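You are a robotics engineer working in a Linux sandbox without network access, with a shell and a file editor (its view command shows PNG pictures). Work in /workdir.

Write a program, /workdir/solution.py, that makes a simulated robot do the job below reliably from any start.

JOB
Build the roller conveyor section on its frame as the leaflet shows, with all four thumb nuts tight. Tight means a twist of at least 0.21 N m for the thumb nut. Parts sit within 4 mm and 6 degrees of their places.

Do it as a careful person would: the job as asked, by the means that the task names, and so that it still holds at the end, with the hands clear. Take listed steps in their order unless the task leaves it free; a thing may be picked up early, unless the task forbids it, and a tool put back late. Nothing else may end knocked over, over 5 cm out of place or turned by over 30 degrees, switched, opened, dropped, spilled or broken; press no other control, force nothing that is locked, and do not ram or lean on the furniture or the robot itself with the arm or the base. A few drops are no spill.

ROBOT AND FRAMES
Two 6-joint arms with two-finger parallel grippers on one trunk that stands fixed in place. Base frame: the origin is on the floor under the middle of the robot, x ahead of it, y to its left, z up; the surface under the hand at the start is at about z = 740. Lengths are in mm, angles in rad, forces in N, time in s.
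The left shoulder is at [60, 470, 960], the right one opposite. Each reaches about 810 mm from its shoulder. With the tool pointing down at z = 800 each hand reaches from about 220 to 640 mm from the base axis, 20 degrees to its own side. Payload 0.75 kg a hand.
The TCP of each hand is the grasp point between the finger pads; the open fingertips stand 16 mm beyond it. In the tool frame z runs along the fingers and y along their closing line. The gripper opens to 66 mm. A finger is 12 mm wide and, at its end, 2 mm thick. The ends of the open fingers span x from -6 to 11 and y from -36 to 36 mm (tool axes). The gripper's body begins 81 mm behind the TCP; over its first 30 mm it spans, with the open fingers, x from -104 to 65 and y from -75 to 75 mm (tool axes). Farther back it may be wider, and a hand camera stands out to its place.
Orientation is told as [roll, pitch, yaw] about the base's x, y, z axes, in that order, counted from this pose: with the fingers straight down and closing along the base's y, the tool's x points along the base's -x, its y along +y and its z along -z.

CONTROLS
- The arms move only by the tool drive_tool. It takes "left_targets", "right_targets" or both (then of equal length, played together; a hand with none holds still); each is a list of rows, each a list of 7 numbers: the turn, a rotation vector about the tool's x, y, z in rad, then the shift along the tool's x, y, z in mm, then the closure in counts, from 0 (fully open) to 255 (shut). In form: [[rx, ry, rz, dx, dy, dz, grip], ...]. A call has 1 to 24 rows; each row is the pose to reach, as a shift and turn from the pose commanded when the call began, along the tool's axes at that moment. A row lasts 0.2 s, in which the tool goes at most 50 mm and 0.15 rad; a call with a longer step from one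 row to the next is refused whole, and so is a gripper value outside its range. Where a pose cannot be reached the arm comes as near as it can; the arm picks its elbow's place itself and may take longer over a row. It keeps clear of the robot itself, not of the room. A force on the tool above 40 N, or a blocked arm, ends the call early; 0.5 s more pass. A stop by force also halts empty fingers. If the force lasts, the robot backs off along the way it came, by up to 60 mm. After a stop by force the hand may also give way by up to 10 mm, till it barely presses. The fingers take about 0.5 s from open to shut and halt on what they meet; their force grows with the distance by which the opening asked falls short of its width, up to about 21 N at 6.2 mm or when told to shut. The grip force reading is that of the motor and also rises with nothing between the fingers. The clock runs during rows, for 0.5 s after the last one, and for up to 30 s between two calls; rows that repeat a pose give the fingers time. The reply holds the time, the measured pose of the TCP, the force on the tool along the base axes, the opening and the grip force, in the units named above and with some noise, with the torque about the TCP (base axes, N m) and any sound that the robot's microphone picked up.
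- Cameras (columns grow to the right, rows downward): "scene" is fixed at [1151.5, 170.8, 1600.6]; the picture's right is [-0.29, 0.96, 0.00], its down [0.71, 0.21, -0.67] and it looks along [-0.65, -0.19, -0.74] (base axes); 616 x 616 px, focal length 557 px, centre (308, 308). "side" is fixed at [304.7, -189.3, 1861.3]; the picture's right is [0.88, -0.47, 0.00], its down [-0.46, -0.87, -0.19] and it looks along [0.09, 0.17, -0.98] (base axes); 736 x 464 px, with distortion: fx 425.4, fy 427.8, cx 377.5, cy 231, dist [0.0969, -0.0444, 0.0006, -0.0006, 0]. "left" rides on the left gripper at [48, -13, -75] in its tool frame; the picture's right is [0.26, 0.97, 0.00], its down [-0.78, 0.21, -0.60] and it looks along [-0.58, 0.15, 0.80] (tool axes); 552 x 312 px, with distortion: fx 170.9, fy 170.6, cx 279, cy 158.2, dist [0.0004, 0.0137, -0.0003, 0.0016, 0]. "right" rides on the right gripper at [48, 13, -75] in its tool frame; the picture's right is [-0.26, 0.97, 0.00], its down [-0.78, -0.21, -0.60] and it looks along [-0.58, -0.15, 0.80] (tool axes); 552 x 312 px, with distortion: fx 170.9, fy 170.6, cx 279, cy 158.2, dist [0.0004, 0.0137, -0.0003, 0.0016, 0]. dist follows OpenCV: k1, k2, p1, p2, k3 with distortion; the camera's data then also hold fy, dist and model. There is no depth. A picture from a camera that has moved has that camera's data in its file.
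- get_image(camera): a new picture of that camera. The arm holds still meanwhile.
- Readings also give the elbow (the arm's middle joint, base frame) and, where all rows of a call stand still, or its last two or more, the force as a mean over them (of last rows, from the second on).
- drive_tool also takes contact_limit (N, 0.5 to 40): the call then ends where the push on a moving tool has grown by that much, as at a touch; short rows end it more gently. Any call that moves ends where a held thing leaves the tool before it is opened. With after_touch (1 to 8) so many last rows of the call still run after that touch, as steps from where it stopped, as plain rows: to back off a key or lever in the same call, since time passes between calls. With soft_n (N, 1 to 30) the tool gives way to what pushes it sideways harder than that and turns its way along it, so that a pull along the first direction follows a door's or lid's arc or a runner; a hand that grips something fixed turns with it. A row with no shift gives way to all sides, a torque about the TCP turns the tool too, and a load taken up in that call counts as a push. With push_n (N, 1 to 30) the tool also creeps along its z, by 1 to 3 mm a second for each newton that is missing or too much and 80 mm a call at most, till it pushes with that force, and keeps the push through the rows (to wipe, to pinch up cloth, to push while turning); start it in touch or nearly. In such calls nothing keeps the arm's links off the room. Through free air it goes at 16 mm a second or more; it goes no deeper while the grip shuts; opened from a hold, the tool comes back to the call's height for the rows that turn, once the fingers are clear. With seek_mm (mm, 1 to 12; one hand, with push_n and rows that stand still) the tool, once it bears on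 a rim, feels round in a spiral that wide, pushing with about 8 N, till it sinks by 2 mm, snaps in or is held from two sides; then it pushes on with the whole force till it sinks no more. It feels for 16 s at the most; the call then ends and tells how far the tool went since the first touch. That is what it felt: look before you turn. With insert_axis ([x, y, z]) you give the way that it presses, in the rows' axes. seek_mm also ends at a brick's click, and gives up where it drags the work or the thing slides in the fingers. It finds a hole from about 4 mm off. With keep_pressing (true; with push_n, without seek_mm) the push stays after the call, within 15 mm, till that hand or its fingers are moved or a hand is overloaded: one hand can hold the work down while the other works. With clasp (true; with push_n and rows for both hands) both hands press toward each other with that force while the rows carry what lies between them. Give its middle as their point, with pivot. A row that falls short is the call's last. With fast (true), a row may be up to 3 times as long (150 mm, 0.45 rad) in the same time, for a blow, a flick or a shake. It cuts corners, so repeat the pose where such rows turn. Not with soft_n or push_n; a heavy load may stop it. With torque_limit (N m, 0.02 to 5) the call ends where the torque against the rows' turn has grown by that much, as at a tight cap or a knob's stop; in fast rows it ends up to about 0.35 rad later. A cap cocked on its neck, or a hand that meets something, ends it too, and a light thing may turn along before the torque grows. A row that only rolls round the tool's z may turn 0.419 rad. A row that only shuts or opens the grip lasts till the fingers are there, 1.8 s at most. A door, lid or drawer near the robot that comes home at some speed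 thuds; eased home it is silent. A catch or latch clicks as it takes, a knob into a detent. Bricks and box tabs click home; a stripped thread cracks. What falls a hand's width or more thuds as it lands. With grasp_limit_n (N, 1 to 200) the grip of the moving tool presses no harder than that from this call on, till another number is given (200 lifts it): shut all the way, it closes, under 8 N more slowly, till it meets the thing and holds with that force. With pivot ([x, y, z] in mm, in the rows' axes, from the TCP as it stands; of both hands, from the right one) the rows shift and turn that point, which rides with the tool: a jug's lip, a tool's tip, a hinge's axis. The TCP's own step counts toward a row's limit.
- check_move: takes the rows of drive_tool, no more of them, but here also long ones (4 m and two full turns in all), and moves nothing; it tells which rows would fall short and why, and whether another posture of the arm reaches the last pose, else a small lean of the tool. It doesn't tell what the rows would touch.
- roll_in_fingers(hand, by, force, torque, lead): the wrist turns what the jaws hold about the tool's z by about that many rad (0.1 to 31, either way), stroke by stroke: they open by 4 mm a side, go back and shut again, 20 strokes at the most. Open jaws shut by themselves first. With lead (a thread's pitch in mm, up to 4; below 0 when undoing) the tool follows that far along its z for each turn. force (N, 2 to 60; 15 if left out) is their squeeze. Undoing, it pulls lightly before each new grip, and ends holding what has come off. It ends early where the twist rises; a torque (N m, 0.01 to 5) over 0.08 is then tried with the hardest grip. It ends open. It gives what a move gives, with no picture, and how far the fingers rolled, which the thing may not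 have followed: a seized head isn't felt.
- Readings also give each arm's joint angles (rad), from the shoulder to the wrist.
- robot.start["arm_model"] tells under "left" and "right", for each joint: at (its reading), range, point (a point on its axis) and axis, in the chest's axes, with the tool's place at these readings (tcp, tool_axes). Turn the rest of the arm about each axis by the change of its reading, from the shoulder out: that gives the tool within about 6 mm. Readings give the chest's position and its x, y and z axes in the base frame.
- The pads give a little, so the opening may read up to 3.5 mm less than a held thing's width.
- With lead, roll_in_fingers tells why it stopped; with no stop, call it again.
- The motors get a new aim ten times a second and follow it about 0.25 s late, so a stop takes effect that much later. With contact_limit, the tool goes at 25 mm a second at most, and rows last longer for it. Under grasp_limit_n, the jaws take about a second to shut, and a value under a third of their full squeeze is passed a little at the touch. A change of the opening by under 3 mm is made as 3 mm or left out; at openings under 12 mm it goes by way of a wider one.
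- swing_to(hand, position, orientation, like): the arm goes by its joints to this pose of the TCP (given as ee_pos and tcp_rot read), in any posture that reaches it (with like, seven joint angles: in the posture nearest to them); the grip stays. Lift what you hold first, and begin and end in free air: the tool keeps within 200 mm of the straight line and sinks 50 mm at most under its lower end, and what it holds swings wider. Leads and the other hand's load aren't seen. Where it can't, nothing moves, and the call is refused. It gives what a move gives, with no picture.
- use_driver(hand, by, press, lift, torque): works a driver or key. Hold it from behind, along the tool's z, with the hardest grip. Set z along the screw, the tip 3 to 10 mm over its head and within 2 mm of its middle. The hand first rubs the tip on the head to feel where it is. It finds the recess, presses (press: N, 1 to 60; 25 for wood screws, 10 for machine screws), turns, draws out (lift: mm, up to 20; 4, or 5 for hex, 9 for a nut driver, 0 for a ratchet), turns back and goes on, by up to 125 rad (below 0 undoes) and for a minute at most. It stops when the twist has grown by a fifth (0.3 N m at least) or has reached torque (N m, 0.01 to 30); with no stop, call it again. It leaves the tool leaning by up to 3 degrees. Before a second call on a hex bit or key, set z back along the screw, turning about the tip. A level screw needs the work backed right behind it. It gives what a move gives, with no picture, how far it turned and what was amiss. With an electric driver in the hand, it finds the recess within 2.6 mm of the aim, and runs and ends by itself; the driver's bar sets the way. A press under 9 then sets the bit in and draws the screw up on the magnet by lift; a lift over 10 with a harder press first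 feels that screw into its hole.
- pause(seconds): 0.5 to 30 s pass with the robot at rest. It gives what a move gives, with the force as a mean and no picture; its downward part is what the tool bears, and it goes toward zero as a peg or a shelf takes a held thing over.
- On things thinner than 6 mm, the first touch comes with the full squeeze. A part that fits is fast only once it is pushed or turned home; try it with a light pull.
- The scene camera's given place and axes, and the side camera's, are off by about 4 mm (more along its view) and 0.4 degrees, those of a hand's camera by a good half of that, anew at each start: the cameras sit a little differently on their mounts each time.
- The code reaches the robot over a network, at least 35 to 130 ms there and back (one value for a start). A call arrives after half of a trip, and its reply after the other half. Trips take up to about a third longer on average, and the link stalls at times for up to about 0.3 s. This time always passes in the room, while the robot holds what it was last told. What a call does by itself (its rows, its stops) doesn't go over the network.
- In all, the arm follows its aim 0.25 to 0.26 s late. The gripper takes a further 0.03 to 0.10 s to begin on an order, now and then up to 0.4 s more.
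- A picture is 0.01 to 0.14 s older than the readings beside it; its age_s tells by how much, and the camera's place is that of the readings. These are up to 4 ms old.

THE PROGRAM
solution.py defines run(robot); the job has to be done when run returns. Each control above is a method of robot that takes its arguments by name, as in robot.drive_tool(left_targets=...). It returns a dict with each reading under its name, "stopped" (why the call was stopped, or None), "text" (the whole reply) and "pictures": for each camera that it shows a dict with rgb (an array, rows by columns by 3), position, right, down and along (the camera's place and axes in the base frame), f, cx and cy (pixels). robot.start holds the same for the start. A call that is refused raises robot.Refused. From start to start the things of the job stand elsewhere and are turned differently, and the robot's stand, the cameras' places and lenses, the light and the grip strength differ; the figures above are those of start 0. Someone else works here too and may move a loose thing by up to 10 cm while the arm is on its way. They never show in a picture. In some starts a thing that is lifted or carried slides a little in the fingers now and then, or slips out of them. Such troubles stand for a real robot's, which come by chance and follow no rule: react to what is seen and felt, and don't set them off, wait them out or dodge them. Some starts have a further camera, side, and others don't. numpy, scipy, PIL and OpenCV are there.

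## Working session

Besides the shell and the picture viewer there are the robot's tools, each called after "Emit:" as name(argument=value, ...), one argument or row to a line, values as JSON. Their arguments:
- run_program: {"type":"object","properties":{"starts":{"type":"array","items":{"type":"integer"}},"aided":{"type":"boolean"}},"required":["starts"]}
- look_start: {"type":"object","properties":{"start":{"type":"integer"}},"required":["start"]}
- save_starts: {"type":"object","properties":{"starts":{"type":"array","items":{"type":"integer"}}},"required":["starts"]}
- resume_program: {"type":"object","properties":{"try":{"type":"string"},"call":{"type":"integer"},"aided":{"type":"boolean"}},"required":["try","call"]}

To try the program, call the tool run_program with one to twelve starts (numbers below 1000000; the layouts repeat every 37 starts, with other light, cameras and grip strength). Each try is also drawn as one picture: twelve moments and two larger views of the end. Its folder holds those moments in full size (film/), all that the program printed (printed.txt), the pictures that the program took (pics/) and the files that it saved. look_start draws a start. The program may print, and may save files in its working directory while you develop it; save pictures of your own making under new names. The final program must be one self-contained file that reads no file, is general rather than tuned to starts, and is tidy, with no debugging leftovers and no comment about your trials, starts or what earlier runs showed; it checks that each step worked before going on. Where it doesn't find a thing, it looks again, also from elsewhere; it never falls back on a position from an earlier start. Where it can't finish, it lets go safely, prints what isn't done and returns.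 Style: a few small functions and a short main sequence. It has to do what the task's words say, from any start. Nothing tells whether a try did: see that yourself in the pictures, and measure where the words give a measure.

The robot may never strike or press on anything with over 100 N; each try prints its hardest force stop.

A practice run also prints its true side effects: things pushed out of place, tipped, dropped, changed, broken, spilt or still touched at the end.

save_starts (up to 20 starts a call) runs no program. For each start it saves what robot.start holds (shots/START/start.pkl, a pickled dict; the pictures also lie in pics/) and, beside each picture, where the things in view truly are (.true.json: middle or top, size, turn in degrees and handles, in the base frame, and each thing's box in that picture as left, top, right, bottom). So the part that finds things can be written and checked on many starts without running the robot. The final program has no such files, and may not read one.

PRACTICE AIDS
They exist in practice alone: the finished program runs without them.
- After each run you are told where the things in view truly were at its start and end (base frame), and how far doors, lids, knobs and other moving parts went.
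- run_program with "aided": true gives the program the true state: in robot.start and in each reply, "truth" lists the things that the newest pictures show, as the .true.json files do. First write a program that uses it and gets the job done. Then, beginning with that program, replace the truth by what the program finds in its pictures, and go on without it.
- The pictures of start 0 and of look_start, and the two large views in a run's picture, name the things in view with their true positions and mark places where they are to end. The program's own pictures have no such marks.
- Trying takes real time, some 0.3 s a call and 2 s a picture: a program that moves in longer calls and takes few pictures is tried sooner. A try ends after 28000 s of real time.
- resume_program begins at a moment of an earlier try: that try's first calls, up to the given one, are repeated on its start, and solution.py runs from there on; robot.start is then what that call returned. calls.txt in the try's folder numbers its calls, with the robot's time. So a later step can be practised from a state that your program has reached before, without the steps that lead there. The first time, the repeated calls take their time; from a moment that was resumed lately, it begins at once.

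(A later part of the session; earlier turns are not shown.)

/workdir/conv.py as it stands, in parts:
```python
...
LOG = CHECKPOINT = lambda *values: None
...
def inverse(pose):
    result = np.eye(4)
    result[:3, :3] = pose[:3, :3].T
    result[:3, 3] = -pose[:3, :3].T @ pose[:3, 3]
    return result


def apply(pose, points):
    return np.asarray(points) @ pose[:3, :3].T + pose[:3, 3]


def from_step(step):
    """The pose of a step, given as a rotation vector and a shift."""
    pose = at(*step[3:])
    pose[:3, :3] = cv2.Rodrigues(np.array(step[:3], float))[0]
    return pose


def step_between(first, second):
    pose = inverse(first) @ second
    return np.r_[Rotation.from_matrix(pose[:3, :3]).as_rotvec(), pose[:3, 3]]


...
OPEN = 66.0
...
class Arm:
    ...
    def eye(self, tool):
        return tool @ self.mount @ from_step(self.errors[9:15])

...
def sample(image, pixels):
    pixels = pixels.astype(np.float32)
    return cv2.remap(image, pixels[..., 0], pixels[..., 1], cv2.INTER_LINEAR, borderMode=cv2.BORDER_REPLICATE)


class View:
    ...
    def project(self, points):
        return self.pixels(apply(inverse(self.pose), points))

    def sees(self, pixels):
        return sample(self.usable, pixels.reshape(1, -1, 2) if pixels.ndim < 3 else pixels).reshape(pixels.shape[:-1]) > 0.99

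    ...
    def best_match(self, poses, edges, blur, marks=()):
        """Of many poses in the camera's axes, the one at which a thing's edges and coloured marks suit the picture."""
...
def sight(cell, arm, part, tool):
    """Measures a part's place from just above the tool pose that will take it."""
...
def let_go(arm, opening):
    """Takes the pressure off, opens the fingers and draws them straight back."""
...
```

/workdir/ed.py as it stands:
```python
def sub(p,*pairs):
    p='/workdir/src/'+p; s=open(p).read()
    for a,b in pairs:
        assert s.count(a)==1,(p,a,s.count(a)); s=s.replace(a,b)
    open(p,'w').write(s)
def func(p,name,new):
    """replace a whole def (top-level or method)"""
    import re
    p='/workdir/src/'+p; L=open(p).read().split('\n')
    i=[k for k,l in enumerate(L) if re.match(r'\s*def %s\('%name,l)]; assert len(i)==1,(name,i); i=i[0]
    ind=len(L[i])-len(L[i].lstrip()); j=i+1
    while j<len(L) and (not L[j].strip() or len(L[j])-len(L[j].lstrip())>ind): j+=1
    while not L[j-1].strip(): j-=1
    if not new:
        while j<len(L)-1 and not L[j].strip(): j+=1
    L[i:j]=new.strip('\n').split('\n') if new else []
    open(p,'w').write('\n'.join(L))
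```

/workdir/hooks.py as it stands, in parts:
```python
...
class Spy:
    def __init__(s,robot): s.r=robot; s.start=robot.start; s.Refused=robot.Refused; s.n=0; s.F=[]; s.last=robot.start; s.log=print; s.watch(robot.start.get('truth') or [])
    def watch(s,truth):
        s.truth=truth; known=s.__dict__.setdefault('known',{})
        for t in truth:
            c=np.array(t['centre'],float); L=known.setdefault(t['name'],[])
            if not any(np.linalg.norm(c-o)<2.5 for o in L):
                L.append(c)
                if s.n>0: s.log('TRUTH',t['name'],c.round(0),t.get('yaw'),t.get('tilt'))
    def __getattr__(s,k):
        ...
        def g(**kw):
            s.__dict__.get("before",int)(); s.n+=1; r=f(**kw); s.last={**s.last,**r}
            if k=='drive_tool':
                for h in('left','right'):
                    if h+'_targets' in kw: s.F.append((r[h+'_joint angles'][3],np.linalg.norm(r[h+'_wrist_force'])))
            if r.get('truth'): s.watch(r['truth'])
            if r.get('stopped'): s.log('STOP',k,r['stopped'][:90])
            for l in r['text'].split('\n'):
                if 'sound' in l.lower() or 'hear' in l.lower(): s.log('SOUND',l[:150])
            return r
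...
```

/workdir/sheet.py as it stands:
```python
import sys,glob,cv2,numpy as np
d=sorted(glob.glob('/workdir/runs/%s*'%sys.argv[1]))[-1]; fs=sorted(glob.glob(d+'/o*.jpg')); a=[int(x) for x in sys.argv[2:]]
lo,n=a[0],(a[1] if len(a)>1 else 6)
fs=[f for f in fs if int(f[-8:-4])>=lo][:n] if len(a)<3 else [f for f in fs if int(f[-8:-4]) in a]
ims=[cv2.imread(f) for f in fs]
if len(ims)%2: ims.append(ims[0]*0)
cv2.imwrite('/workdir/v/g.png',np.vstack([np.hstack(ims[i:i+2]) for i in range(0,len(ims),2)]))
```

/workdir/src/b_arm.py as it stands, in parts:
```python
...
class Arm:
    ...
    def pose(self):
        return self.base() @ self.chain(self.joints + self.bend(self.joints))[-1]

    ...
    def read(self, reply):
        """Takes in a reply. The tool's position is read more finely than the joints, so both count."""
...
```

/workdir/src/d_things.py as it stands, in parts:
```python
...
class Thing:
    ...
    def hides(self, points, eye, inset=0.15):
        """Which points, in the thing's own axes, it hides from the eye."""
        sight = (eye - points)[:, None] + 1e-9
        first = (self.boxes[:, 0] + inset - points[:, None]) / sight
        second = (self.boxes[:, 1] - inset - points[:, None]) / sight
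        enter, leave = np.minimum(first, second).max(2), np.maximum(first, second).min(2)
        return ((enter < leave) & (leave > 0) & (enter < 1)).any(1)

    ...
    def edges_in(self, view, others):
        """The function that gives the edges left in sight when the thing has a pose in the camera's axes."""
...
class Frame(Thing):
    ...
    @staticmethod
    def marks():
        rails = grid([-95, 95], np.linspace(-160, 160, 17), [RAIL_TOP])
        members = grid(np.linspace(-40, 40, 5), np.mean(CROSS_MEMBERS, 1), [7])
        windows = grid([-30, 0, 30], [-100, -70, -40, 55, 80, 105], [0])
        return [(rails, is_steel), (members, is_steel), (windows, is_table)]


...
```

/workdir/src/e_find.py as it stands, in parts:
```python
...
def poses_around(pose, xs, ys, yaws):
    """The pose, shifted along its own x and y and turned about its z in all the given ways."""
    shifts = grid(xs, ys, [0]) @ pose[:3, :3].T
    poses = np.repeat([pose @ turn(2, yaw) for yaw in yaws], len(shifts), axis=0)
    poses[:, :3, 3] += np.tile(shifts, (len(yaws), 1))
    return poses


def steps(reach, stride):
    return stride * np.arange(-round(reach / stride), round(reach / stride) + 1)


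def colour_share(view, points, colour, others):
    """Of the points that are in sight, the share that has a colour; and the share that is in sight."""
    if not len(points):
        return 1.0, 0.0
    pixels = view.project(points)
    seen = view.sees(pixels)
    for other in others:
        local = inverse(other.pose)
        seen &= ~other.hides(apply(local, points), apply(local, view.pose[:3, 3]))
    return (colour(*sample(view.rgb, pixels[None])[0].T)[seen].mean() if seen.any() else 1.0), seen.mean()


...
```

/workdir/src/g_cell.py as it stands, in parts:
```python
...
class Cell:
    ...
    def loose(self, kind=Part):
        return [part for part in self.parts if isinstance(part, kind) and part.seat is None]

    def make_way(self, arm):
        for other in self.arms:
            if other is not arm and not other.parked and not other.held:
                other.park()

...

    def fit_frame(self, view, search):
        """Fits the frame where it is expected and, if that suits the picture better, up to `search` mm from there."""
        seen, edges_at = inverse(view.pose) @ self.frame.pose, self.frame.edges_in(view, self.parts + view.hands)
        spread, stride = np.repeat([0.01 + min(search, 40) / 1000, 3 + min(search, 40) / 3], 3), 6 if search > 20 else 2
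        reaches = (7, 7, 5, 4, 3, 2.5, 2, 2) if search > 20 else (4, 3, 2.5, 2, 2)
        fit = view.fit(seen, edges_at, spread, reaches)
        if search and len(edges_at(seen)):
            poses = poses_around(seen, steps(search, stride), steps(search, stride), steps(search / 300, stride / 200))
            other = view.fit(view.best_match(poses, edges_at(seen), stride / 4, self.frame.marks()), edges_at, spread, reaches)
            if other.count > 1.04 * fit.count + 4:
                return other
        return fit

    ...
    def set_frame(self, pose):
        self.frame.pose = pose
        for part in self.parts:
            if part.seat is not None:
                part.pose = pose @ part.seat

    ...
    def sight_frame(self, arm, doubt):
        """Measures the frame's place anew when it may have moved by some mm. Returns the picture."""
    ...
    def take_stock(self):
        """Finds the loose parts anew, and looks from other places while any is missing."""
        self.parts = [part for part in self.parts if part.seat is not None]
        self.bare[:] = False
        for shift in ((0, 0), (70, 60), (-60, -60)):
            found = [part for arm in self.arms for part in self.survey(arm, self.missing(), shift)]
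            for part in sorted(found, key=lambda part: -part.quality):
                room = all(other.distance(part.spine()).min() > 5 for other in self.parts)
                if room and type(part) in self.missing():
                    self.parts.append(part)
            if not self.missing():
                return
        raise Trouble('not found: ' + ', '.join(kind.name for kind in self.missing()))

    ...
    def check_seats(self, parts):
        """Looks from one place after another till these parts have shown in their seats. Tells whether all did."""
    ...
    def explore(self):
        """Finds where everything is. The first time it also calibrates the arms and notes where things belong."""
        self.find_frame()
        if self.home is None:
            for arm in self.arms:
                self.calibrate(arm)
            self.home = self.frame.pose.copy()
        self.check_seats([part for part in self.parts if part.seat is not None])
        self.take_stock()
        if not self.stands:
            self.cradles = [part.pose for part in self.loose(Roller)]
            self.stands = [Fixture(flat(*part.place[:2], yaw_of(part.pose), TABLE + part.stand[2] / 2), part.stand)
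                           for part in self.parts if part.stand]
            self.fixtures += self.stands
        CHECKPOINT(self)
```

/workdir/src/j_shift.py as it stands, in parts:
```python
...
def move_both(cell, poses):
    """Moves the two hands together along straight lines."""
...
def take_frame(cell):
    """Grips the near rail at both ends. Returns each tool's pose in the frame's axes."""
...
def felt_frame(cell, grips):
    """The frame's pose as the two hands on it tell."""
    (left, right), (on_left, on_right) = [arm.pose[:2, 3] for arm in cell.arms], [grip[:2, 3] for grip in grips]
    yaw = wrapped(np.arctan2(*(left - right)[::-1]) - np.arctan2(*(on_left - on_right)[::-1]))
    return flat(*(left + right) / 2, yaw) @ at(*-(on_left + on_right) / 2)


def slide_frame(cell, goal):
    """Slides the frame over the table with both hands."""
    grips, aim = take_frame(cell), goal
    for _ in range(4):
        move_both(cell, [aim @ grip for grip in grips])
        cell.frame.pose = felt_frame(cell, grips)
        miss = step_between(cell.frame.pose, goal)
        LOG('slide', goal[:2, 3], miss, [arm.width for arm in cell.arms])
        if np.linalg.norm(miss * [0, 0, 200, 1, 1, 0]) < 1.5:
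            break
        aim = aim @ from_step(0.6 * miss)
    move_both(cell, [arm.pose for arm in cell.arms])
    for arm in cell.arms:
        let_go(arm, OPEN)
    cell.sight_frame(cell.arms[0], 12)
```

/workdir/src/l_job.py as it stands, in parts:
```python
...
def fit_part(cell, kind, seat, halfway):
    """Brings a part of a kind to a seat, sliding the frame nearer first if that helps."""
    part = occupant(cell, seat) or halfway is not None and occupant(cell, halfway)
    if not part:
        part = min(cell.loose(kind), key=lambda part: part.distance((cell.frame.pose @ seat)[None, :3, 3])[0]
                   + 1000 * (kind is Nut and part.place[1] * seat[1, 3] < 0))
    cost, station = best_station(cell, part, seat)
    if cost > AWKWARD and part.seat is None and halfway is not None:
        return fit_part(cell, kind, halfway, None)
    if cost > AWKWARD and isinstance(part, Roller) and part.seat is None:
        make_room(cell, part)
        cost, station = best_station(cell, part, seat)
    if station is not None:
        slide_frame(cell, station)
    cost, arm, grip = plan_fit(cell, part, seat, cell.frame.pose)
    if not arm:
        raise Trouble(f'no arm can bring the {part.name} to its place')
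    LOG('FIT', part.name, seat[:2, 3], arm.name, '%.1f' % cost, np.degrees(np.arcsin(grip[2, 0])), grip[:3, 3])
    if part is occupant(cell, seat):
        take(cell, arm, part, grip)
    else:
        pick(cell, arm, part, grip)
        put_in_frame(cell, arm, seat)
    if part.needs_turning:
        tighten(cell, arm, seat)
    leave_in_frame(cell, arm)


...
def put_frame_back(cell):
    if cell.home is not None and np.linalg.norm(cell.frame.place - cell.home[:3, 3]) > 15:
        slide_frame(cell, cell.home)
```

```bash
cd /workdir; grep -v -e stroke runs/036_start4/log.txt | cut -c1-150
```

```text
862 TRUTH steel roller [432.  34. 780.] -90.00 90
862 TRUTH steel roller [434.  84. 780.] -90.00 90
862 TRUTH steel roller [431. -67. 780.] -90.00 90
862 TRUTH brake roller [432. -17. 780.] 90.00 90
862 TRUTH steel roller [434. 133. 780.] -90.00 90
862 TRUTH brake roller [ 433. -116.  780.] -90.00 90
862 TRUTH end stop [ 433. -153.  791.] -90.00 0
862 TRUTH guide bar [344.  -1. 796.] -90.00 0
862 TRUTH guide bar [521.  -2. 796.] 90.00 0
862 TRUTH thumb nut [ 521. -111.  812.] 92.00 0
862 TRUTH thumb nut [343. 109. 812.] 19.00 0
862 TRUTH thumb nut [ 343. -111.  812.] 18.00 0
862 TRUTH conveyor frame [432.  -1. 777.] -90.00 0
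862 slide [430.   6.] [ 0.   0.   0.2 -0.9  5.4  0. ] (32.90 32.90)
863 TRUTH steel roller [431.  37. 780.] -90.00 90
863 TRUTH steel roller [433.  87. 780.] -90.00 90
863 TRUTH steel roller [431. -63. 780.] -90.00 90
863 TRUTH brake roller [432. -13. 780.] 90.00 90
863 TRUTH steel roller [433. 137. 780.] -90.00 90
863 TRUTH brake roller [ 433. -112.  780.] -90.00 90
863 TRUTH end stop [ 433. -150.  791.] -90.00 0
863 TRUTH guide bar [343.   2. 796.] -90.00 0
863 TRUTH guide bar [520.   2. 796.] 90.00 0
863 TRUTH thumb nut [ 521. -108.  812.] 92.00 0
863 TRUTH thumb nut [342. 112. 812.] 19.00 0
863 TRUTH thumb nut [ 343. -108.  812.] 18.00 0
863 TRUTH conveyor frame [431.   2. 777.] -90.00 0
863 slide [430.   6.] [ 0.   0.   0.1 -0.5  1.8  0. ] (32.90 32.90)
864 slide [430.   6.] [ 0.   0.   0.  -0.3  0.3  0. ] (32.90 32.90)
870 STOP drive_tool stopped in row 1 (right hand): the force on the tool passed its limit at 40 N (the reading
870 TROUBLE the right arm was stopped: stopped in row 1 (right hand): the force on the tool passed its limit at 40 N (the readings are from after the 
879 seated guide bar 0.95 [-0.7 -0.2  0.3 -0.7  0.1  0.3] [430.52   5.07]
879 seated thumb nut 0.00 [ 0.  0. -0.  0.  0. -0.] [430.52   5.07]
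879 seated thumb nut 0.85 [-0.1  0.4  0.   0.9  0.1 -0.6] [430.52   5.07]
879 seated steel roller 0.90 [-0.   0.7 -1.5 -0.1 -1.4 -0.2] [430.52   5.07]
879 seated thumb nut 0.54 [-0.1 -0.  -0.   0.4 -0.4  0.6] [430.52   5.07]
879 seated steel roller 0.00 [ 0.  0. -0.  0.  0. -0.] [430.52   5.07]
879 seated steel roller 0.48 [ 0.  -0.4 -0.   0.  -0.1  0.3] [430.52   5.07]
879 seated brake roller 0.50 [ 0.  -0.1 -0.2 -0.  -0.  -0. ] [430.52   5.07]
879 seated guide bar 0.97 [-0.3  0.3 -0.1  0.  -0.6  0.6] [430.52   5.07]
879 seated end stop 0.73 [-0.2  0.1 -0.4  0.8  0.1  0.6] [430.52   5.07]
879 seated brake roller 0.72 [ 0.   0.4 -0.2 -1.  -1.3 -0.9] [430.52   5.07]
879 seated steel roller 0.74 [-0.   0.6 -0.9  0.5 -0.8  0. ] [430.52   5.07]
881 seated thumb nut 0.16 [ 0.  -0.1  0.  -0.5 -0.7  0.9] [430.46   5.18]
881 seated steel roller 0.97 [-0.   0.4 -0.6  1.8 -0.7 -0.1] [430.46   5.18]
883 seated thumb nut 0.00 [ 0.  0.  0. -0.  0.  0.] [430.14   5.19]
886 seated thumb nut 0.73 [ 0.  -0.3 -0.   0.3  0.2  0.7] [430.15   5.16]
908 FIT thumb nut [ 89. 110.] left 3.7 0.00 [ 0.   0.  11.5]
912 sight thumb nut 0.92 [-0.  -0.   0.  -0.4 -0.9 -0. ]
913 TRUTH thumb nut [411. 418. 748.] 152.00 0
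915 still thumb nut 0.00 [-0. -0. -0.  0.  0.  0.]
915 TROUBLE the thumb nut has been moved
922 seated guide bar 0.96 [-0.8 -0.1 -0.  -1.   0.4 -0.2] [430.5    5.34]
922 seated thumb nut 0.00 [-0.  0. -0.  0.  0.  0.] [430.5    5.34]
922 seated thumb nut 0.81 [-0.1  0.4  0.   0.8  0.4 -0.7] [430.5    5.34]
922 seated steel roller 0.00 [-0.  0. -0.  0.  0. -0.] [430.5    5.34]
922 seated thumb nut 0.56 [-0.1 -0.1 -0.  -0.3 -0.4  0.2] [430.5    5.34]
922 seated steel roller 0.00 [-0.  0. -0.  0.  0. -0.] [430.5    5.34]
922 seated steel roller 0.65 [-0.   0.7  0.2  1.  -0.1  0.2] [430.5    5.34]
922 seated brake roller 0.50 [ 0.  -0.  -0.   0.   0.4 -0.4] [430.5    5.34]
922 seated guide bar 0.94 [-0.3  0.2 -0.2  0.3 -0.1  0.3] [430.5    5.34]
922 seated end stop 0.79 [-0.3 -0.2 -0.2  0.3  0.2  0.2] [430.5    5.34]
922 seated brake roller 0.85 [-0.   0.4 -0.6 -1.1 -1.1 -1.3] [430.5    5.34]
922 seated steel roller 0.81 [ 0.   0.8 -0.9  0.1 -0.7 -0.5] [430.5    5.34]
924 seated guide bar 0.90 [-0.3  0.   0.3 -0.4  0.4  0.6] [430.     5.43]
924 seated thumb nut 0.15 [ 0.1 -0.   0.   0.1 -0.4  0.8] [430.     5.43]
924 seated thumb nut 0.71 [ 0.4  0.  -0.  -0.1 -1.2 -0.2] [430.     5.43]
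924 seated steel roller 1.00 [ 0.  -0.  -0.2 -0.6 -0.4  0.2] [430.     5.43]
924 seated thumb nut 0.00 [ 0.  0. -0.  0. -0. -0.] [430.     5.43]
924 seated steel roller 0.97 [ 0.   0.5 -0.6  1.9 -1.  -0.1] [430.     5.43]
924 seated steel roller 0.96 [-0.   0.4 -1.   1.8 -0.6 -0.2] [430.     5.43]
924 seated brake roller 0.96 [ 0.  -0.1 -0.2 -0.7 -0.1 -0.3] [430.     5.43]
924 seated guide bar 1.00 [-0.1  0.2  0.2 -0.1 -1.3  0.8] [430.     5.43]
924 seated end stop 0.50 [ 0.1 -0.2 -0.   1.  -0.1  1.1] [430.     5.43]
924 seated brake roller 0.86 [-0.   0.1 -0.1 -0.7 -0.7  0.3] [430.     5.43]
924 seated steel roller 0.82 [-0.  -0.  -1.   0.1 -0.4 -0.2] [430.     5.43]
926 seated thumb nut 0.00 [ 0.  0. -0.  0.  0.  0.] [430.     5.43]
926 seated thumb nut 0.00 [ 0.  0. -0. -0.  0.  0.] [430.     5.43]
929 seated thumb nut 0.86 [-0.  -0.3  0.   0.2  0.   0.6] [430.12   5.36]
929 seated thumb nut 0.83 [ 0.1  0.1  0.   0.4 -0.4 -0.4] [430.12   5.36]
951 FIT thumb nut [ 89. 110.] left 3.7 0.00 [ 0.   0.  11.5]
955 sight thumb nut 0.93 [-0.   0.   0.  -0.5 -0.8 -0.1]
958 still thumb nut 0.62 [ 0.  -0.  -0.   0.  -0.1  0. ]
961 TRUTH thumb nut [413. 420. 771.] 153.00 0
962 TRUTH thumb nut [413. 421. 904.] 154.00 1
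963 TRUTH thumb nut [501. 140. 904.] 67.00 0
963 TRUTH conveyor leaflet [895.   0. 873.] -102.00 0
964 TRUTH thumb nut [506. 124. 905.] 62.00 0
965 TRUTH thumb nut [517. 117. 861.] 62.00 1
966 TRUTH thumb nut [522. 114. 846.] 62.00 1
967 slip? (0.48 30) (0.62 39) [ 0.  -0.5 -0.   0.5  0.2 -0.5] [-0.   2.7 -0.   0.8 -0.  -0.9]
967 held (0.70 44) [-0.   0.   0.   2.2  0.6 -2. ] [0.1 0.1 0.1 0.4 0.2 0.7]
968 TRUTH thumb nut [520. 117. 833.] 62.00 0
969 line (0.42 17.47) 0.72
970 TRUTH thumb nut [519. 117. 822.] 62.00 1
970 nut on 0.13 7.10
977 TRUTH thumb nut [520. 114. 819.] 5.00 0
996 TRUTH thumb nut [520. 114. 816.] 143.00 0
1011 TRUTH thumb nut [ 521. -105.  812.] 92.00 0
1018 TRUTH thumb nut [519. 115. 812.] -80.00 0
1024 STOP drive_tool stopped in row 3 (left hand): the torque grew by the amount asked; the commanded pose is n
1039 tighten [0.   0.26 0.31 0.35 0.44] 0.02
1040 TRUTH steel roller [431. 139. 780.] -89.00 90
1040 TRUTH guide bar [519.   5. 796.] 91.00 0
1046 seated thumb nut 0.71 [-0.1 -0.1 -0.  -0.  -0.1  0.1] [429.61   5.86]
1062 TRUTH steel roller [592. -12. 780.] -90.00 90
1062 TRUTH steel roller [594.  38. 780.] -90.00 90
1062 TRUTH steel roller [ 592. -113.  780.] -90.00 90
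1062 TRUTH brake roller [593. -63. 780.] 90.00 90
1062 TRUTH steel roller [593.  88. 780.] -90.00 90
1062 TRUTH brake roller [ 594. -162.  780.] -90.00 90
1062 TRUTH end stop [ 594. -199.  791.] -90.00 0
1062 TRUTH guide bar [504. -47. 796.] -90.00 0
1062 TRUTH guide bar [681. -47. 796.] 90.00 0
1062 TRUTH thumb nut [ 682. -157.  812.] 92.00 0
1062 TRUTH thumb nut [681.  63. 812.] -108.00 0
1062 TRUTH thumb nut [503.  63. 812.] 19.00 0
1062 TRUTH thumb nut [ 504. -157.  812.] 18.00 0
1062 TRUTH conveyor frame [593. -47. 777.] -90.00 0
1062 slide [599.48 -50.07] [ 0.   0.  -0.1  7.5 -2.6  0. ] (32.90 32.90)
1063 TRUTH steel roller [598. -14. 780.] -90.00 90
1063 TRUTH steel roller [600.  36. 780.] -90.00 90
1063 TRUTH steel roller [ 598. -114.  780.] -90.00 90
1063 TRUTH brake roller [599. -64. 780.] 90.00 90
1063 TRUTH steel roller [599.  86. 780.] -90.00 90
1063 TRUTH brake roller [ 600. -163.  780.] -90.00 90
1063 TRUTH end stop [ 599. -201.  791.] -90.00 0
1063 TRUTH guide bar [511. -49. 796.] -90.00 0
1063 TRUTH guide bar [688. -49. 796.] 90.00 0
1063 TRUTH thumb nut [ 688. -159.  812.] 92.00 0
1063 TRUTH thumb nut [688.  61. 812.] -108.00 0
1063 TRUTH thumb nut [510.  61. 812.] 19.00 0
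1063 TRUTH thumb nut [ 510. -159.  812.] 18.00 0
1063 TRUTH conveyor frame [599. -49. 777.] -90.00 0
1063 STOP drive_tool stopped in row 5 (left hand): the force on the tool passed its limit at 40 N (the readings
1063 TROUBLE the arms were stopped: stopped in row 5 (left hand): the force on the tool passed its limit at 40 N (the readings are from after the stop
1092 TROUBLE the frame was not found
1111 TROUBLE the frame was not found
1130 TROUBLE the frame was not found
```

```bash
cd /workdir; ls runs/036_start4/o1*; python sheet.py 036 1070 6
```

```text
runs/036_start4/o1046.jpg
runs/036_start4/o1048.jpg
runs/036_start4/o1051.jpg
runs/036_start4/o1054.jpg
runs/036_start4/o1077.jpg
runs/036_start4/o1080.jpg
runs/036_start4/o1083.jpg
runs/036_start4/o1086.jpg
runs/036_start4/o1089.jpg
runs/036_start4/o1092.jpg
runs/036_start4/o1096.jpg
runs/036_start4/o1099.jpg
runs/036_start4/o1102.jpg
runs/036_start4/o1105.jpg
runs/036_start4/o1108.jpg
runs/036_start4/o1111.jpg
runs/036_start4/o1115.jpg
runs/036_start4/o1118.jpg
runs/036_start4/o1121.jpg
runs/036_start4/o1124.jpg
runs/036_start4/o1127.jpg
runs/036_start4/o1130.jpg
```

View /workdir/v/g.png

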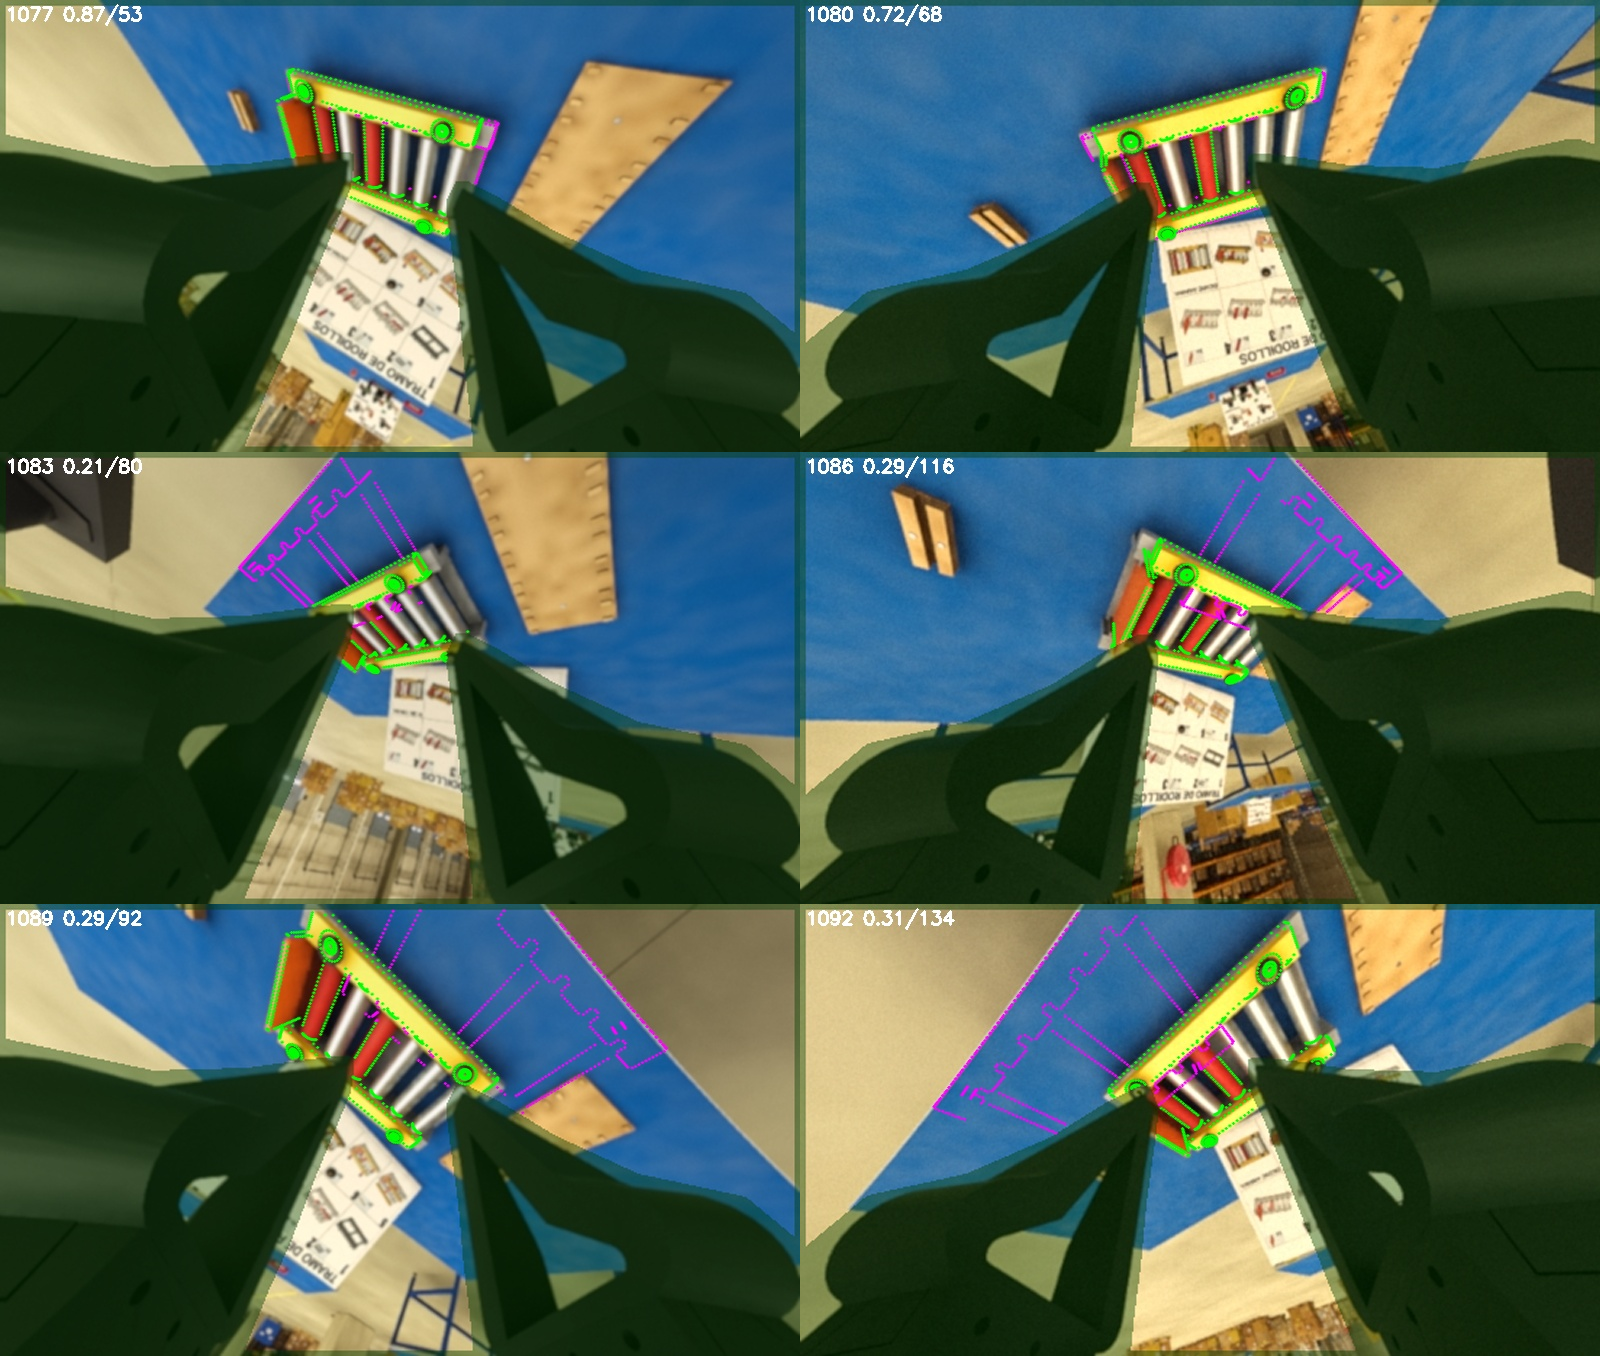

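```bash
cd /workdir; python - <<'E'
from ed import *
func('g_cell.py','fit_frame','''
    def frame_edges(self, view, with_parts):
        """The function that gives the frame's edges left in sight and, if asked, those of the parts on it."""
        def edges_at(seen):
            riders = [(type(part)(view.pose @ seen @ part.seat), part.seat) for part in self.seated()]
            others = [rider for rider, _ in riders] + self.loose() + view.hands
            edges = [self.frame.edges_in(view, others)(seen)]
            for rider, seat in riders * with_parts:
                own = rider.edges_in(view, others + [Frame(view.pose @ seen)])(seen @ seat)
                edges.append(np.c_[apply(seat, own[:, :3]), own[:, 3:] @ seat[:3, :3].T])
            return np.vstack(edges)
        return edges_at

    def frame_marks(self, view):
        """Points of the frame and of the parts on it that should show in some colour."""
        marks = []
        for thing, seat in [(self.frame, np.eye(4))] + [(part, part.seat) for part in self.seated()]:
            for points, colour in thing.marks(apply(inverse(thing.pose), view.pose[:3, 3])):
                others = [part for part in self.seated() if part is not thing]
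                marks.append((apply(seat, points[in_sight(view, apply(thing.pose, points), others)]), colour))
        return marks

    def fit_frame(self, view, search):
        """Fits the frame where it is expected and, if that suits the picture better, up to `search` mm from there."""
        coarse = search > 20
        seen, edges_at = inverse(view.pose) @ self.frame.pose, self.frame_edges(view, coarse)
        spread, stride = np.repeat([0.01 + min(search, 40) / 1000, 3 + min(search, 40) / 3], 3), 6 if coarse else 2
        reaches = (7, 7, 5, 4, 3, 2.5, 2, 2) if coarse else (4, 3, 2.5, 2, 2)
        fit = view.fit(seen, edges_at, spread, reaches)
        if search and len(edges_at(seen)):
            poses = poses_around(seen, steps(search, stride), steps(search, stride), steps(search / 300, stride / 200))
            other = view.fit(view.best_match(poses, edges_at(seen), stride / 4, self.frame_marks(view)), edges_at, spread, reaches)
            if other.count > 1.04 * fit.count + 4:
                return other
        return fit
''')
sub('g_cell.py',("""    def make_way(self, arm):""","""    def seated(self):
        return [part for part in self.parts if part.seat is not None]

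    def make_way(self, arm):"""),
("""        for part in self.parts:
            if part.seat is not None:
                part.pose = pose @ part.seat""","""        for part in self.seated():
            part.pose = pose @ part.seat"""),
("        self.parts = [part for part in self.parts if part.seat is not None]\n","        self.parts = self.seated()\n"),
("self.check_seats([part for part in self.parts if part.seat is not None])","self.check_seats(self.seated())"))
sub('d_things.py',("""    def marks():
        rails""","""    def marks(_):
        rails"""))
func('e_find.py','colour_share','''
def in_sight(view, points, others):
    """Which points none of some things hides."""
    hidden = [other.hides(apply(inverse(other.pose), points), apply(inverse(other.pose), view.pose[:3, 3])) for other in others]
    return ~np.any([np.zeros(len(points), bool)] + hidden, 0)


def colour_share(view, points, colour, others):
    """Of the points that are in sight, the share that has a colour; and the share that is in sight."""
    if not len(points):
        return 1.0, 0.0
    pixels = view.project(points)
    seen = view.sees(pixels) & in_sight(view, points, others)
    return (colour(*sample(view.rgb, pixels[None])[0].T)[seen].mean() if seen.any() else 1.0), seen.mean()
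''')
func('j_shift.py','slide_frame','''
def slide_frame(cell, goal, within):
    """Slides the frame over the table with both hands, to within some mm of a pose."""
    grips, aim = take_frame(cell), goal
    for _ in range(4):
        try:
            move_both(cell, [aim @ grip for grip in grips])
        finally:
            cell.set_frame(felt_frame(cell, grips))
        miss = step_between(cell.frame.pose, goal)
        LOG('slide', goal[:2, 3], miss, [arm.width for arm in cell.arms])
        if np.linalg.norm(miss * [0, 0, 200, 1, 1, 0]) < within:
            break
        aim = aim @ from_step(0.6 * miss)
    move_both(cell, [arm.pose for arm in cell.arms])
    for arm in cell.arms:
        let_go(arm, OPEN)
    cell.sight_frame(cell.arms[0], 12)
''')
sub('l_job.py',("slide_frame(cell, station)","slide_frame(cell, station, 2)"),("slide_frame(cell, cell.home)","slide_frame(cell, cell.home, 12)"),
("np.linalg.norm(cell.frame.place - cell.home[:3, 3]) > 15","np.linalg.norm(cell.frame.place - cell.home[:3, 3]) > 20"))
s=open('/workdir/hooks.py').read()
s=s.replace("""            if r.get('truth'): s.watch""","""            if k!='get_image':
                f=s.__dict__.setdefault('ff',None) or open('forces.txt','w'); s.ff=f
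                for h in('left','right'):
                    if h+'_targets' in kw or kw.get('hand')==h: print(s.n,k[:5],h[0],len(kw.get(h+'_targets',[])),'p',np.round(r[h+'_ee_pos']),'F',np.round(r[h+'_wrist_force']),'M',np.round(r[h+'_moment'],1),'w',r[h+'_gripper_width'],'q',np.delete(r[h+'_joint angles'],2).round(2),file=f,flush=True)
            if r.get('truth'): s.watch""").replace("""                f=s.__dict__.setdefault('ff',None) or open('forces.txt','w'); s.ff=f
""","""                ff=s.__dict__.get('ff') or open('forces.txt','w'); s.ff=ff
""").replace("file=f,flush","file=ff,flush")
s=s.replace("""                if s.n>0: s.log('TRUTH'""","""                if s.n>0 and not (any(w<40 and np.linalg.norm(c-p)<75 for w,p in s.hands()) or min(w for w,p in s.hands())>30 and max(w for w,p in s.hands())<45): s.log('TRUTH'""")
s=s.replace("""    def watch(s,truth):""","""    def hands(s): return [(s.last[h+'_gripper_width'],np.array(s.last[h+'_ee_pos'])) for h in ('left','right')]
    def watch(s,truth):""")
open('/workdir/hooks.py','w').write(s)
E
./build.sh; python -c "import hooks"
```

```text
(no output)
```

Emit:
resume_program(
  try="034_start4",
  call=844,
  aided=true,
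)

```text
start 4: the program ran to its end; ended at 1882 s after 296 calls; force stops 1, the hardest at 40 N; side effects: none; picture: runs/037_start4/film.png
truly, at the start (base frame, mm): steel roller middle [443.0, 245.0, 761.0], turned 0.0 degrees; steel roller middle [551.0, 245.0, 761.0], turned 180.0 degrees; steel roller middle [599.0, 245.0, 761.0], turned 0.0 degrees; brake roller middle [495.0, 245.0, 761.0], turned 0.0 degrees; steel roller middle [703.0, 245.0, 761.0], turned 0.0 degrees; brake roller middle [651.0, 245.0, 761.0], turned 0.0 degrees; end stop middle [620.0, -415.0, 789.0], turned -90.0 degrees; guide bar middle [590.0, -257.0, 748.0], turned 1.0 degrees; guide bar middle [639.0, -369.0, 748.0], turned -3.0 degrees; thumb nut middle [429.0, -57.0, 748.0], turned 66.0 degrees; thumb nut middle [412.0, 32.0, 748.0], turned 92.0 degrees; thumb nut middle [394.0, 102.0, 748.0], turned 81.0 degrees; thumb nut middle [407.0, -186.0, 748.0], turned -11.0 degrees; conveyor frame middle [600.0, -50.0, 777.0], turned -90.0 degrees
truly, at the end (base frame, mm): steel roller middle [593.0, -12.0, 780.0], turned -90.0 degrees; steel roller middle [595.0, 37.0, 780.0], turned -90.0 degrees; steel roller middle [593.0, -113.0, 780.0], turned -90.0 degrees; brake roller middle [594.0, -63.0, 780.0], turned 90.0 degrees; steel roller middle [595.0, 87.0, 780.0], turned -90.0 degrees; brake roller middle [595.0, -162.0, 780.0], turned -90.0 degrees; end stop middle [594.0, -199.0, 791.0], turned -90.0 degrees; guide bar middle [505.0, -48.0, 796.0], turned -90.0 degrees; guide bar middle [682.0, -48.0, 796.0], turned 90.0 degrees; thumb nut middle [683.0, -158.0, 812.0], turned 92.0 degrees; thumb nut middle [683.0, 62.0, 812.0], turned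 43.0 degrees; thumb nut middle [505.0, 62.0, 812.0], turned 19.0 degrees; thumb nut middle [505.0, -158.0, 812.0], turned 18.0 degrees
Setback: the thumb nut has been moved
Setback: the left arm was stopped: stopped in row 2 (left hand): the force on the tool passed its limit at 40 N (the readings are from after the stop); the commanded pose is now the measured one
calls 1140 cpu 22
```

```bash
cd /workdir; grep -v -e stroke -e seated runs/037_start4/log.txt | cut -c1-150; awk '$1>=852 && $1<=876' runs/037_start4/forces.txt
```

```text
866 slide [430.   6.] [0.  0.  0.3 0.5 4.8 0. ] (32.90 32.90)
867 slide [430.   6.] [0.  0.  0.2 0.4 2.4 0. ] (32.90 32.90)
868 slide [430.   6.] [0.  0.  0.2 0.5 1.4 0. ] (32.90 32.90)
882 FIT thumb nut [ 89. 110.] left 3.8 0.00 [ 0.   0.  11.5]
885 sight thumb nut 0.90 [ 0.   0.   0.  -1.3 -0.2 -0.1]
886 TRUTH thumb nut [411. 418. 748.] 152.00 0
888 still thumb nut 0.00 [-0.  0. -0.  0.  0.  0.]
888 TROUBLE the thumb nut has been moved
924 FIT thumb nut [ 89. 110.] left 3.8 0.00 [ 0.   0.  11.5]
928 sight thumb nut 0.92 [-0.   0.   0.  -0.2 -0.8 -0. ]
933 still thumb nut 0.69 [ 0.   0.   0.  -0.2 -0.  -0. ]
938 TRUTH conveyor leaflet [895.   0. 873.] -102.00 0
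942 slip? (0.57 36) (0.57 36) [ 0.   3.8  0.   0.4  0.  -1. ] [ 0.   0.6 -0.  -0.3 -0.   0.3]
942 held (0.56 35) [ 0.   0.   0.   0.6  0.1 -1.3] [0.1 0.1 0.1 0.6 0.2 0.9]
946 line (0.48 18.24) 0.69
947 nut on 1.22 5.77
1000 STOP drive_tool stopped in row 11 (left hand): the torque grew by the amount asked; the commanded pose is 
1011 STOP drive_tool stopped in row 2 (left hand): the force on the tool passed its limit at 40 N (the readings
1011 TROUBLE the left arm was stopped: stopped in row 2 (left hand): the force on the tool passed its limit at 40 N (the readings are from after the s
1051 FIT thumb nut [ 89. 110.] left 6.3 0.00 [ 0.   0.  11.5]
1055 sight thumb nut 0.72 [ 0.   0.  -0.   0.2 -0.1  0. ]
1059 still thumb nut 0.67 [ 0.   0.  -0.   0.  -0.1  0. ]
1062 STOP drive_tool stopped in row 3 (left hand): the torque grew by the amount asked; the commanded pose is n
1073 unsettled left [-0.   0.2  0.  -0.3  0.5 -1.4] [37.2 57.4 41.7  0.   1.4  1. ] True
1085 tighten [0.   0.12 0.1  0.15 0.18 0.2  0.21 0.29 0.27 0.35 0.34 0.4 ] 0.00
1117 slide [599.48 -50.07] [ 0.   0.   0.   6.1 -2.1  0. ] (32.90 32.90)
852 drive r 21 p [ 338. -260.  910.] F [ 1. -1.  5.] M [-0.2  0.3  0.1] w 66.0 q [ 0.48 -0.01  2.15  0.39  0.85 -1.38]
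853 drive r 4 p [ 338. -260.  860.] F [1. 1. 5.] M [-0.1  0.3  0.2] w 66.0 q [ 0.48  0.1   2.22  0.47  0.69 -1.5 ]
855 drive l 4 p [344.  91. 819.] F [ 2. -2.  4.] M [ 0.2  0.2 -0.1] w 65.8 q [ 0.82  0.47  1.81  0.48  0.62 -1.13]
856 drive l 5 p [344.  81. 796.] F [-6.  8.  4.] M [ 0.2  0.2 -0.1] w 65.8 q [ 0.83  0.54  1.79  0.5   0.57 -1.14]
857 drive l 3 p [344.  81. 796.] F [-4.  7.  6.] M [ 0.1  0.6 -0.2] w 32.9 q [ 0.83  0.54  1.79  0.5   0.57 -1.14]
858 drive r 4 p [ 338. -270.  813.] F [0. 0. 3.] M [0.  0.2 0.1] w 66.0 q [ 0.45  0.22  2.28  0.61  0.55 -1.7 ]
859 drive r 5 p [ 339. -260.  791.] F [-4. -2.  4.] M [-0.   0.3  0.1] w 66.0 q [ 0.48  0.3   2.26  0.68  0.49 -1.76]
860 drive r 2 p [ 339. -260.  791.] F [ 7.  3. -4.] M [0.  0.1 0. ] w 66.0 q [ 0.48  0.3   2.26  0.68  0.49 -1.75]
861 drive r 2 p [ 338. -260.  791.] F [ 8.  3. -6.] M [0.  0.1 0. ] w 66.0 q [ 0.48  0.3   2.26  0.68  0.49 -1.75]
862 drive r 2 p [ 338. -260.  791.] F [ 8.  4. -5.] M [-0.   0.3  0.2] w 66.0 q [ 0.48  0.29  2.27  0.69  0.49 -1.75]
863 drive r 2 p [ 338. -259.  790.] F [-8. -4.  2.] M [ 0.  -0.2 -0.1] w 66.0 q [ 0.48  0.3   2.26  0.67  0.49 -1.74]
864 drive r 2 p [ 337. -260.  792.] F [ 7.  4. -6.] M [-0.  -0.1 -0. ] w 66.0 q [ 0.48  0.29  2.27  0.68  0.49 -1.75]
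865 drive r 3 p [ 337. -261.  792.] F [ 9.  5. -3.] M [-0.1  0.5  0.2] w 32.9 q [ 0.48  0.29  2.28  0.69  0.49 -1.76]
866 drive l 18 p [345. 171. 796.] F [ 14. -17. -14.] M [-0.1  0.3 -0.2] w 32.9 q [ 0.66  0.4   2.06  0.66  0.52 -1.48]
866 drive r 18 p [ 338. -168.  792.] F [-12. -16.  10.] M [-0.1 -0.5 -0.2] w 32.9 q [ 0.7   0.4   2.07  0.56  0.49 -1.4 ]
867 drive l 4 p [345. 174. 796.] F [ 11. -17. -13.] M [-0.   0.2 -0.1] w 32.9 q [ 0.66  0.39  2.07  0.66  0.51 -1.48]
867 drive r 4 p [ 339. -166.  792.] F [-13. -14.  10.] M [-0.2 -0.5 -0.2] w 32.9 q [ 0.7   0.4   2.05  0.56  0.5  -1.4 ]
868 drive l 4 p [345. 174. 796.] F [ 12. -17. -13.] M [-0.2 -0.3  0. ] w 32.9 q [ 0.66  0.39  2.07  0.66  0.51 -1.49]
868 drive r 4 p [ 339. -165.  792.] F [-12. -17.  11.] M [-0.2  0.3  0. ] w 32.9 q [ 0.71  0.41  2.05  0.56  0.5  -1.4 ]
869 drive l 3 p [345. 175. 796.] F [ 10. -10. -13.] M [-0.2  0.4 -0. ] w 32.9 q [ 0.66  0.39  2.08  0.66  0.51 -1.48]
869 drive r 3 p [ 339. -165.  792.] F [-10. -11.  11.] M [ 0.2 -0.4 -0.2] w 32.9 q [ 0.71  0.41  2.05  0.55  0.5  -1.4 ]
870 drive l 2 p [345. 175. 796.] F [  6.  -9. -14.] M [-0.2  0.1  0.1] w 32.9 q [ 0.66  0.39  2.08  0.66  0.51 -1.48]
871 drive l 3 p [344. 175. 797.] F [ 8. -6. -6.] M [ 0.  -0.2  0.1] w 65.8 q [ 0.66  0.39  2.08  0.66  0.51 -1.49]
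872 drive l 6 p [344. 190. 834.] F [ 8. -7. -6.] M [-0.1 -0.3  0.2] w 65.8 q [ 0.62  0.27  2.1   0.58  0.6  -1.44]
873 drive r 2 p [ 339. -165.  792.] F [-5. -7. 10.] M [-0.  0. -0.] w 32.9 q [ 0.71  0.41  2.05  0.55  0.5  -1.4 ]
874 drive r 3 p [ 339. -164.  792.] F [-3. -4.  2.] M [-0.   0.3  0. ] w 65.8 q [ 0.71  0.41  2.05  0.55  0.5  -1.4 ]
875 drive r 5 p [ 341. -179.  830.] F [ 7.  7. -6.] M [ 0.1 -0.3 -0.1] w 65.8 q [ 0.68  0.29  2.07  0.48  0.59 -1.34]
876 drive r 6 p [ 341. -180.  913.] F [-0.  0. -8.] M [ 0.2 -0.2 -0.1] w 65.8 q [ 0.68  0.12  1.98  0.35  0.83 -1.17]
```

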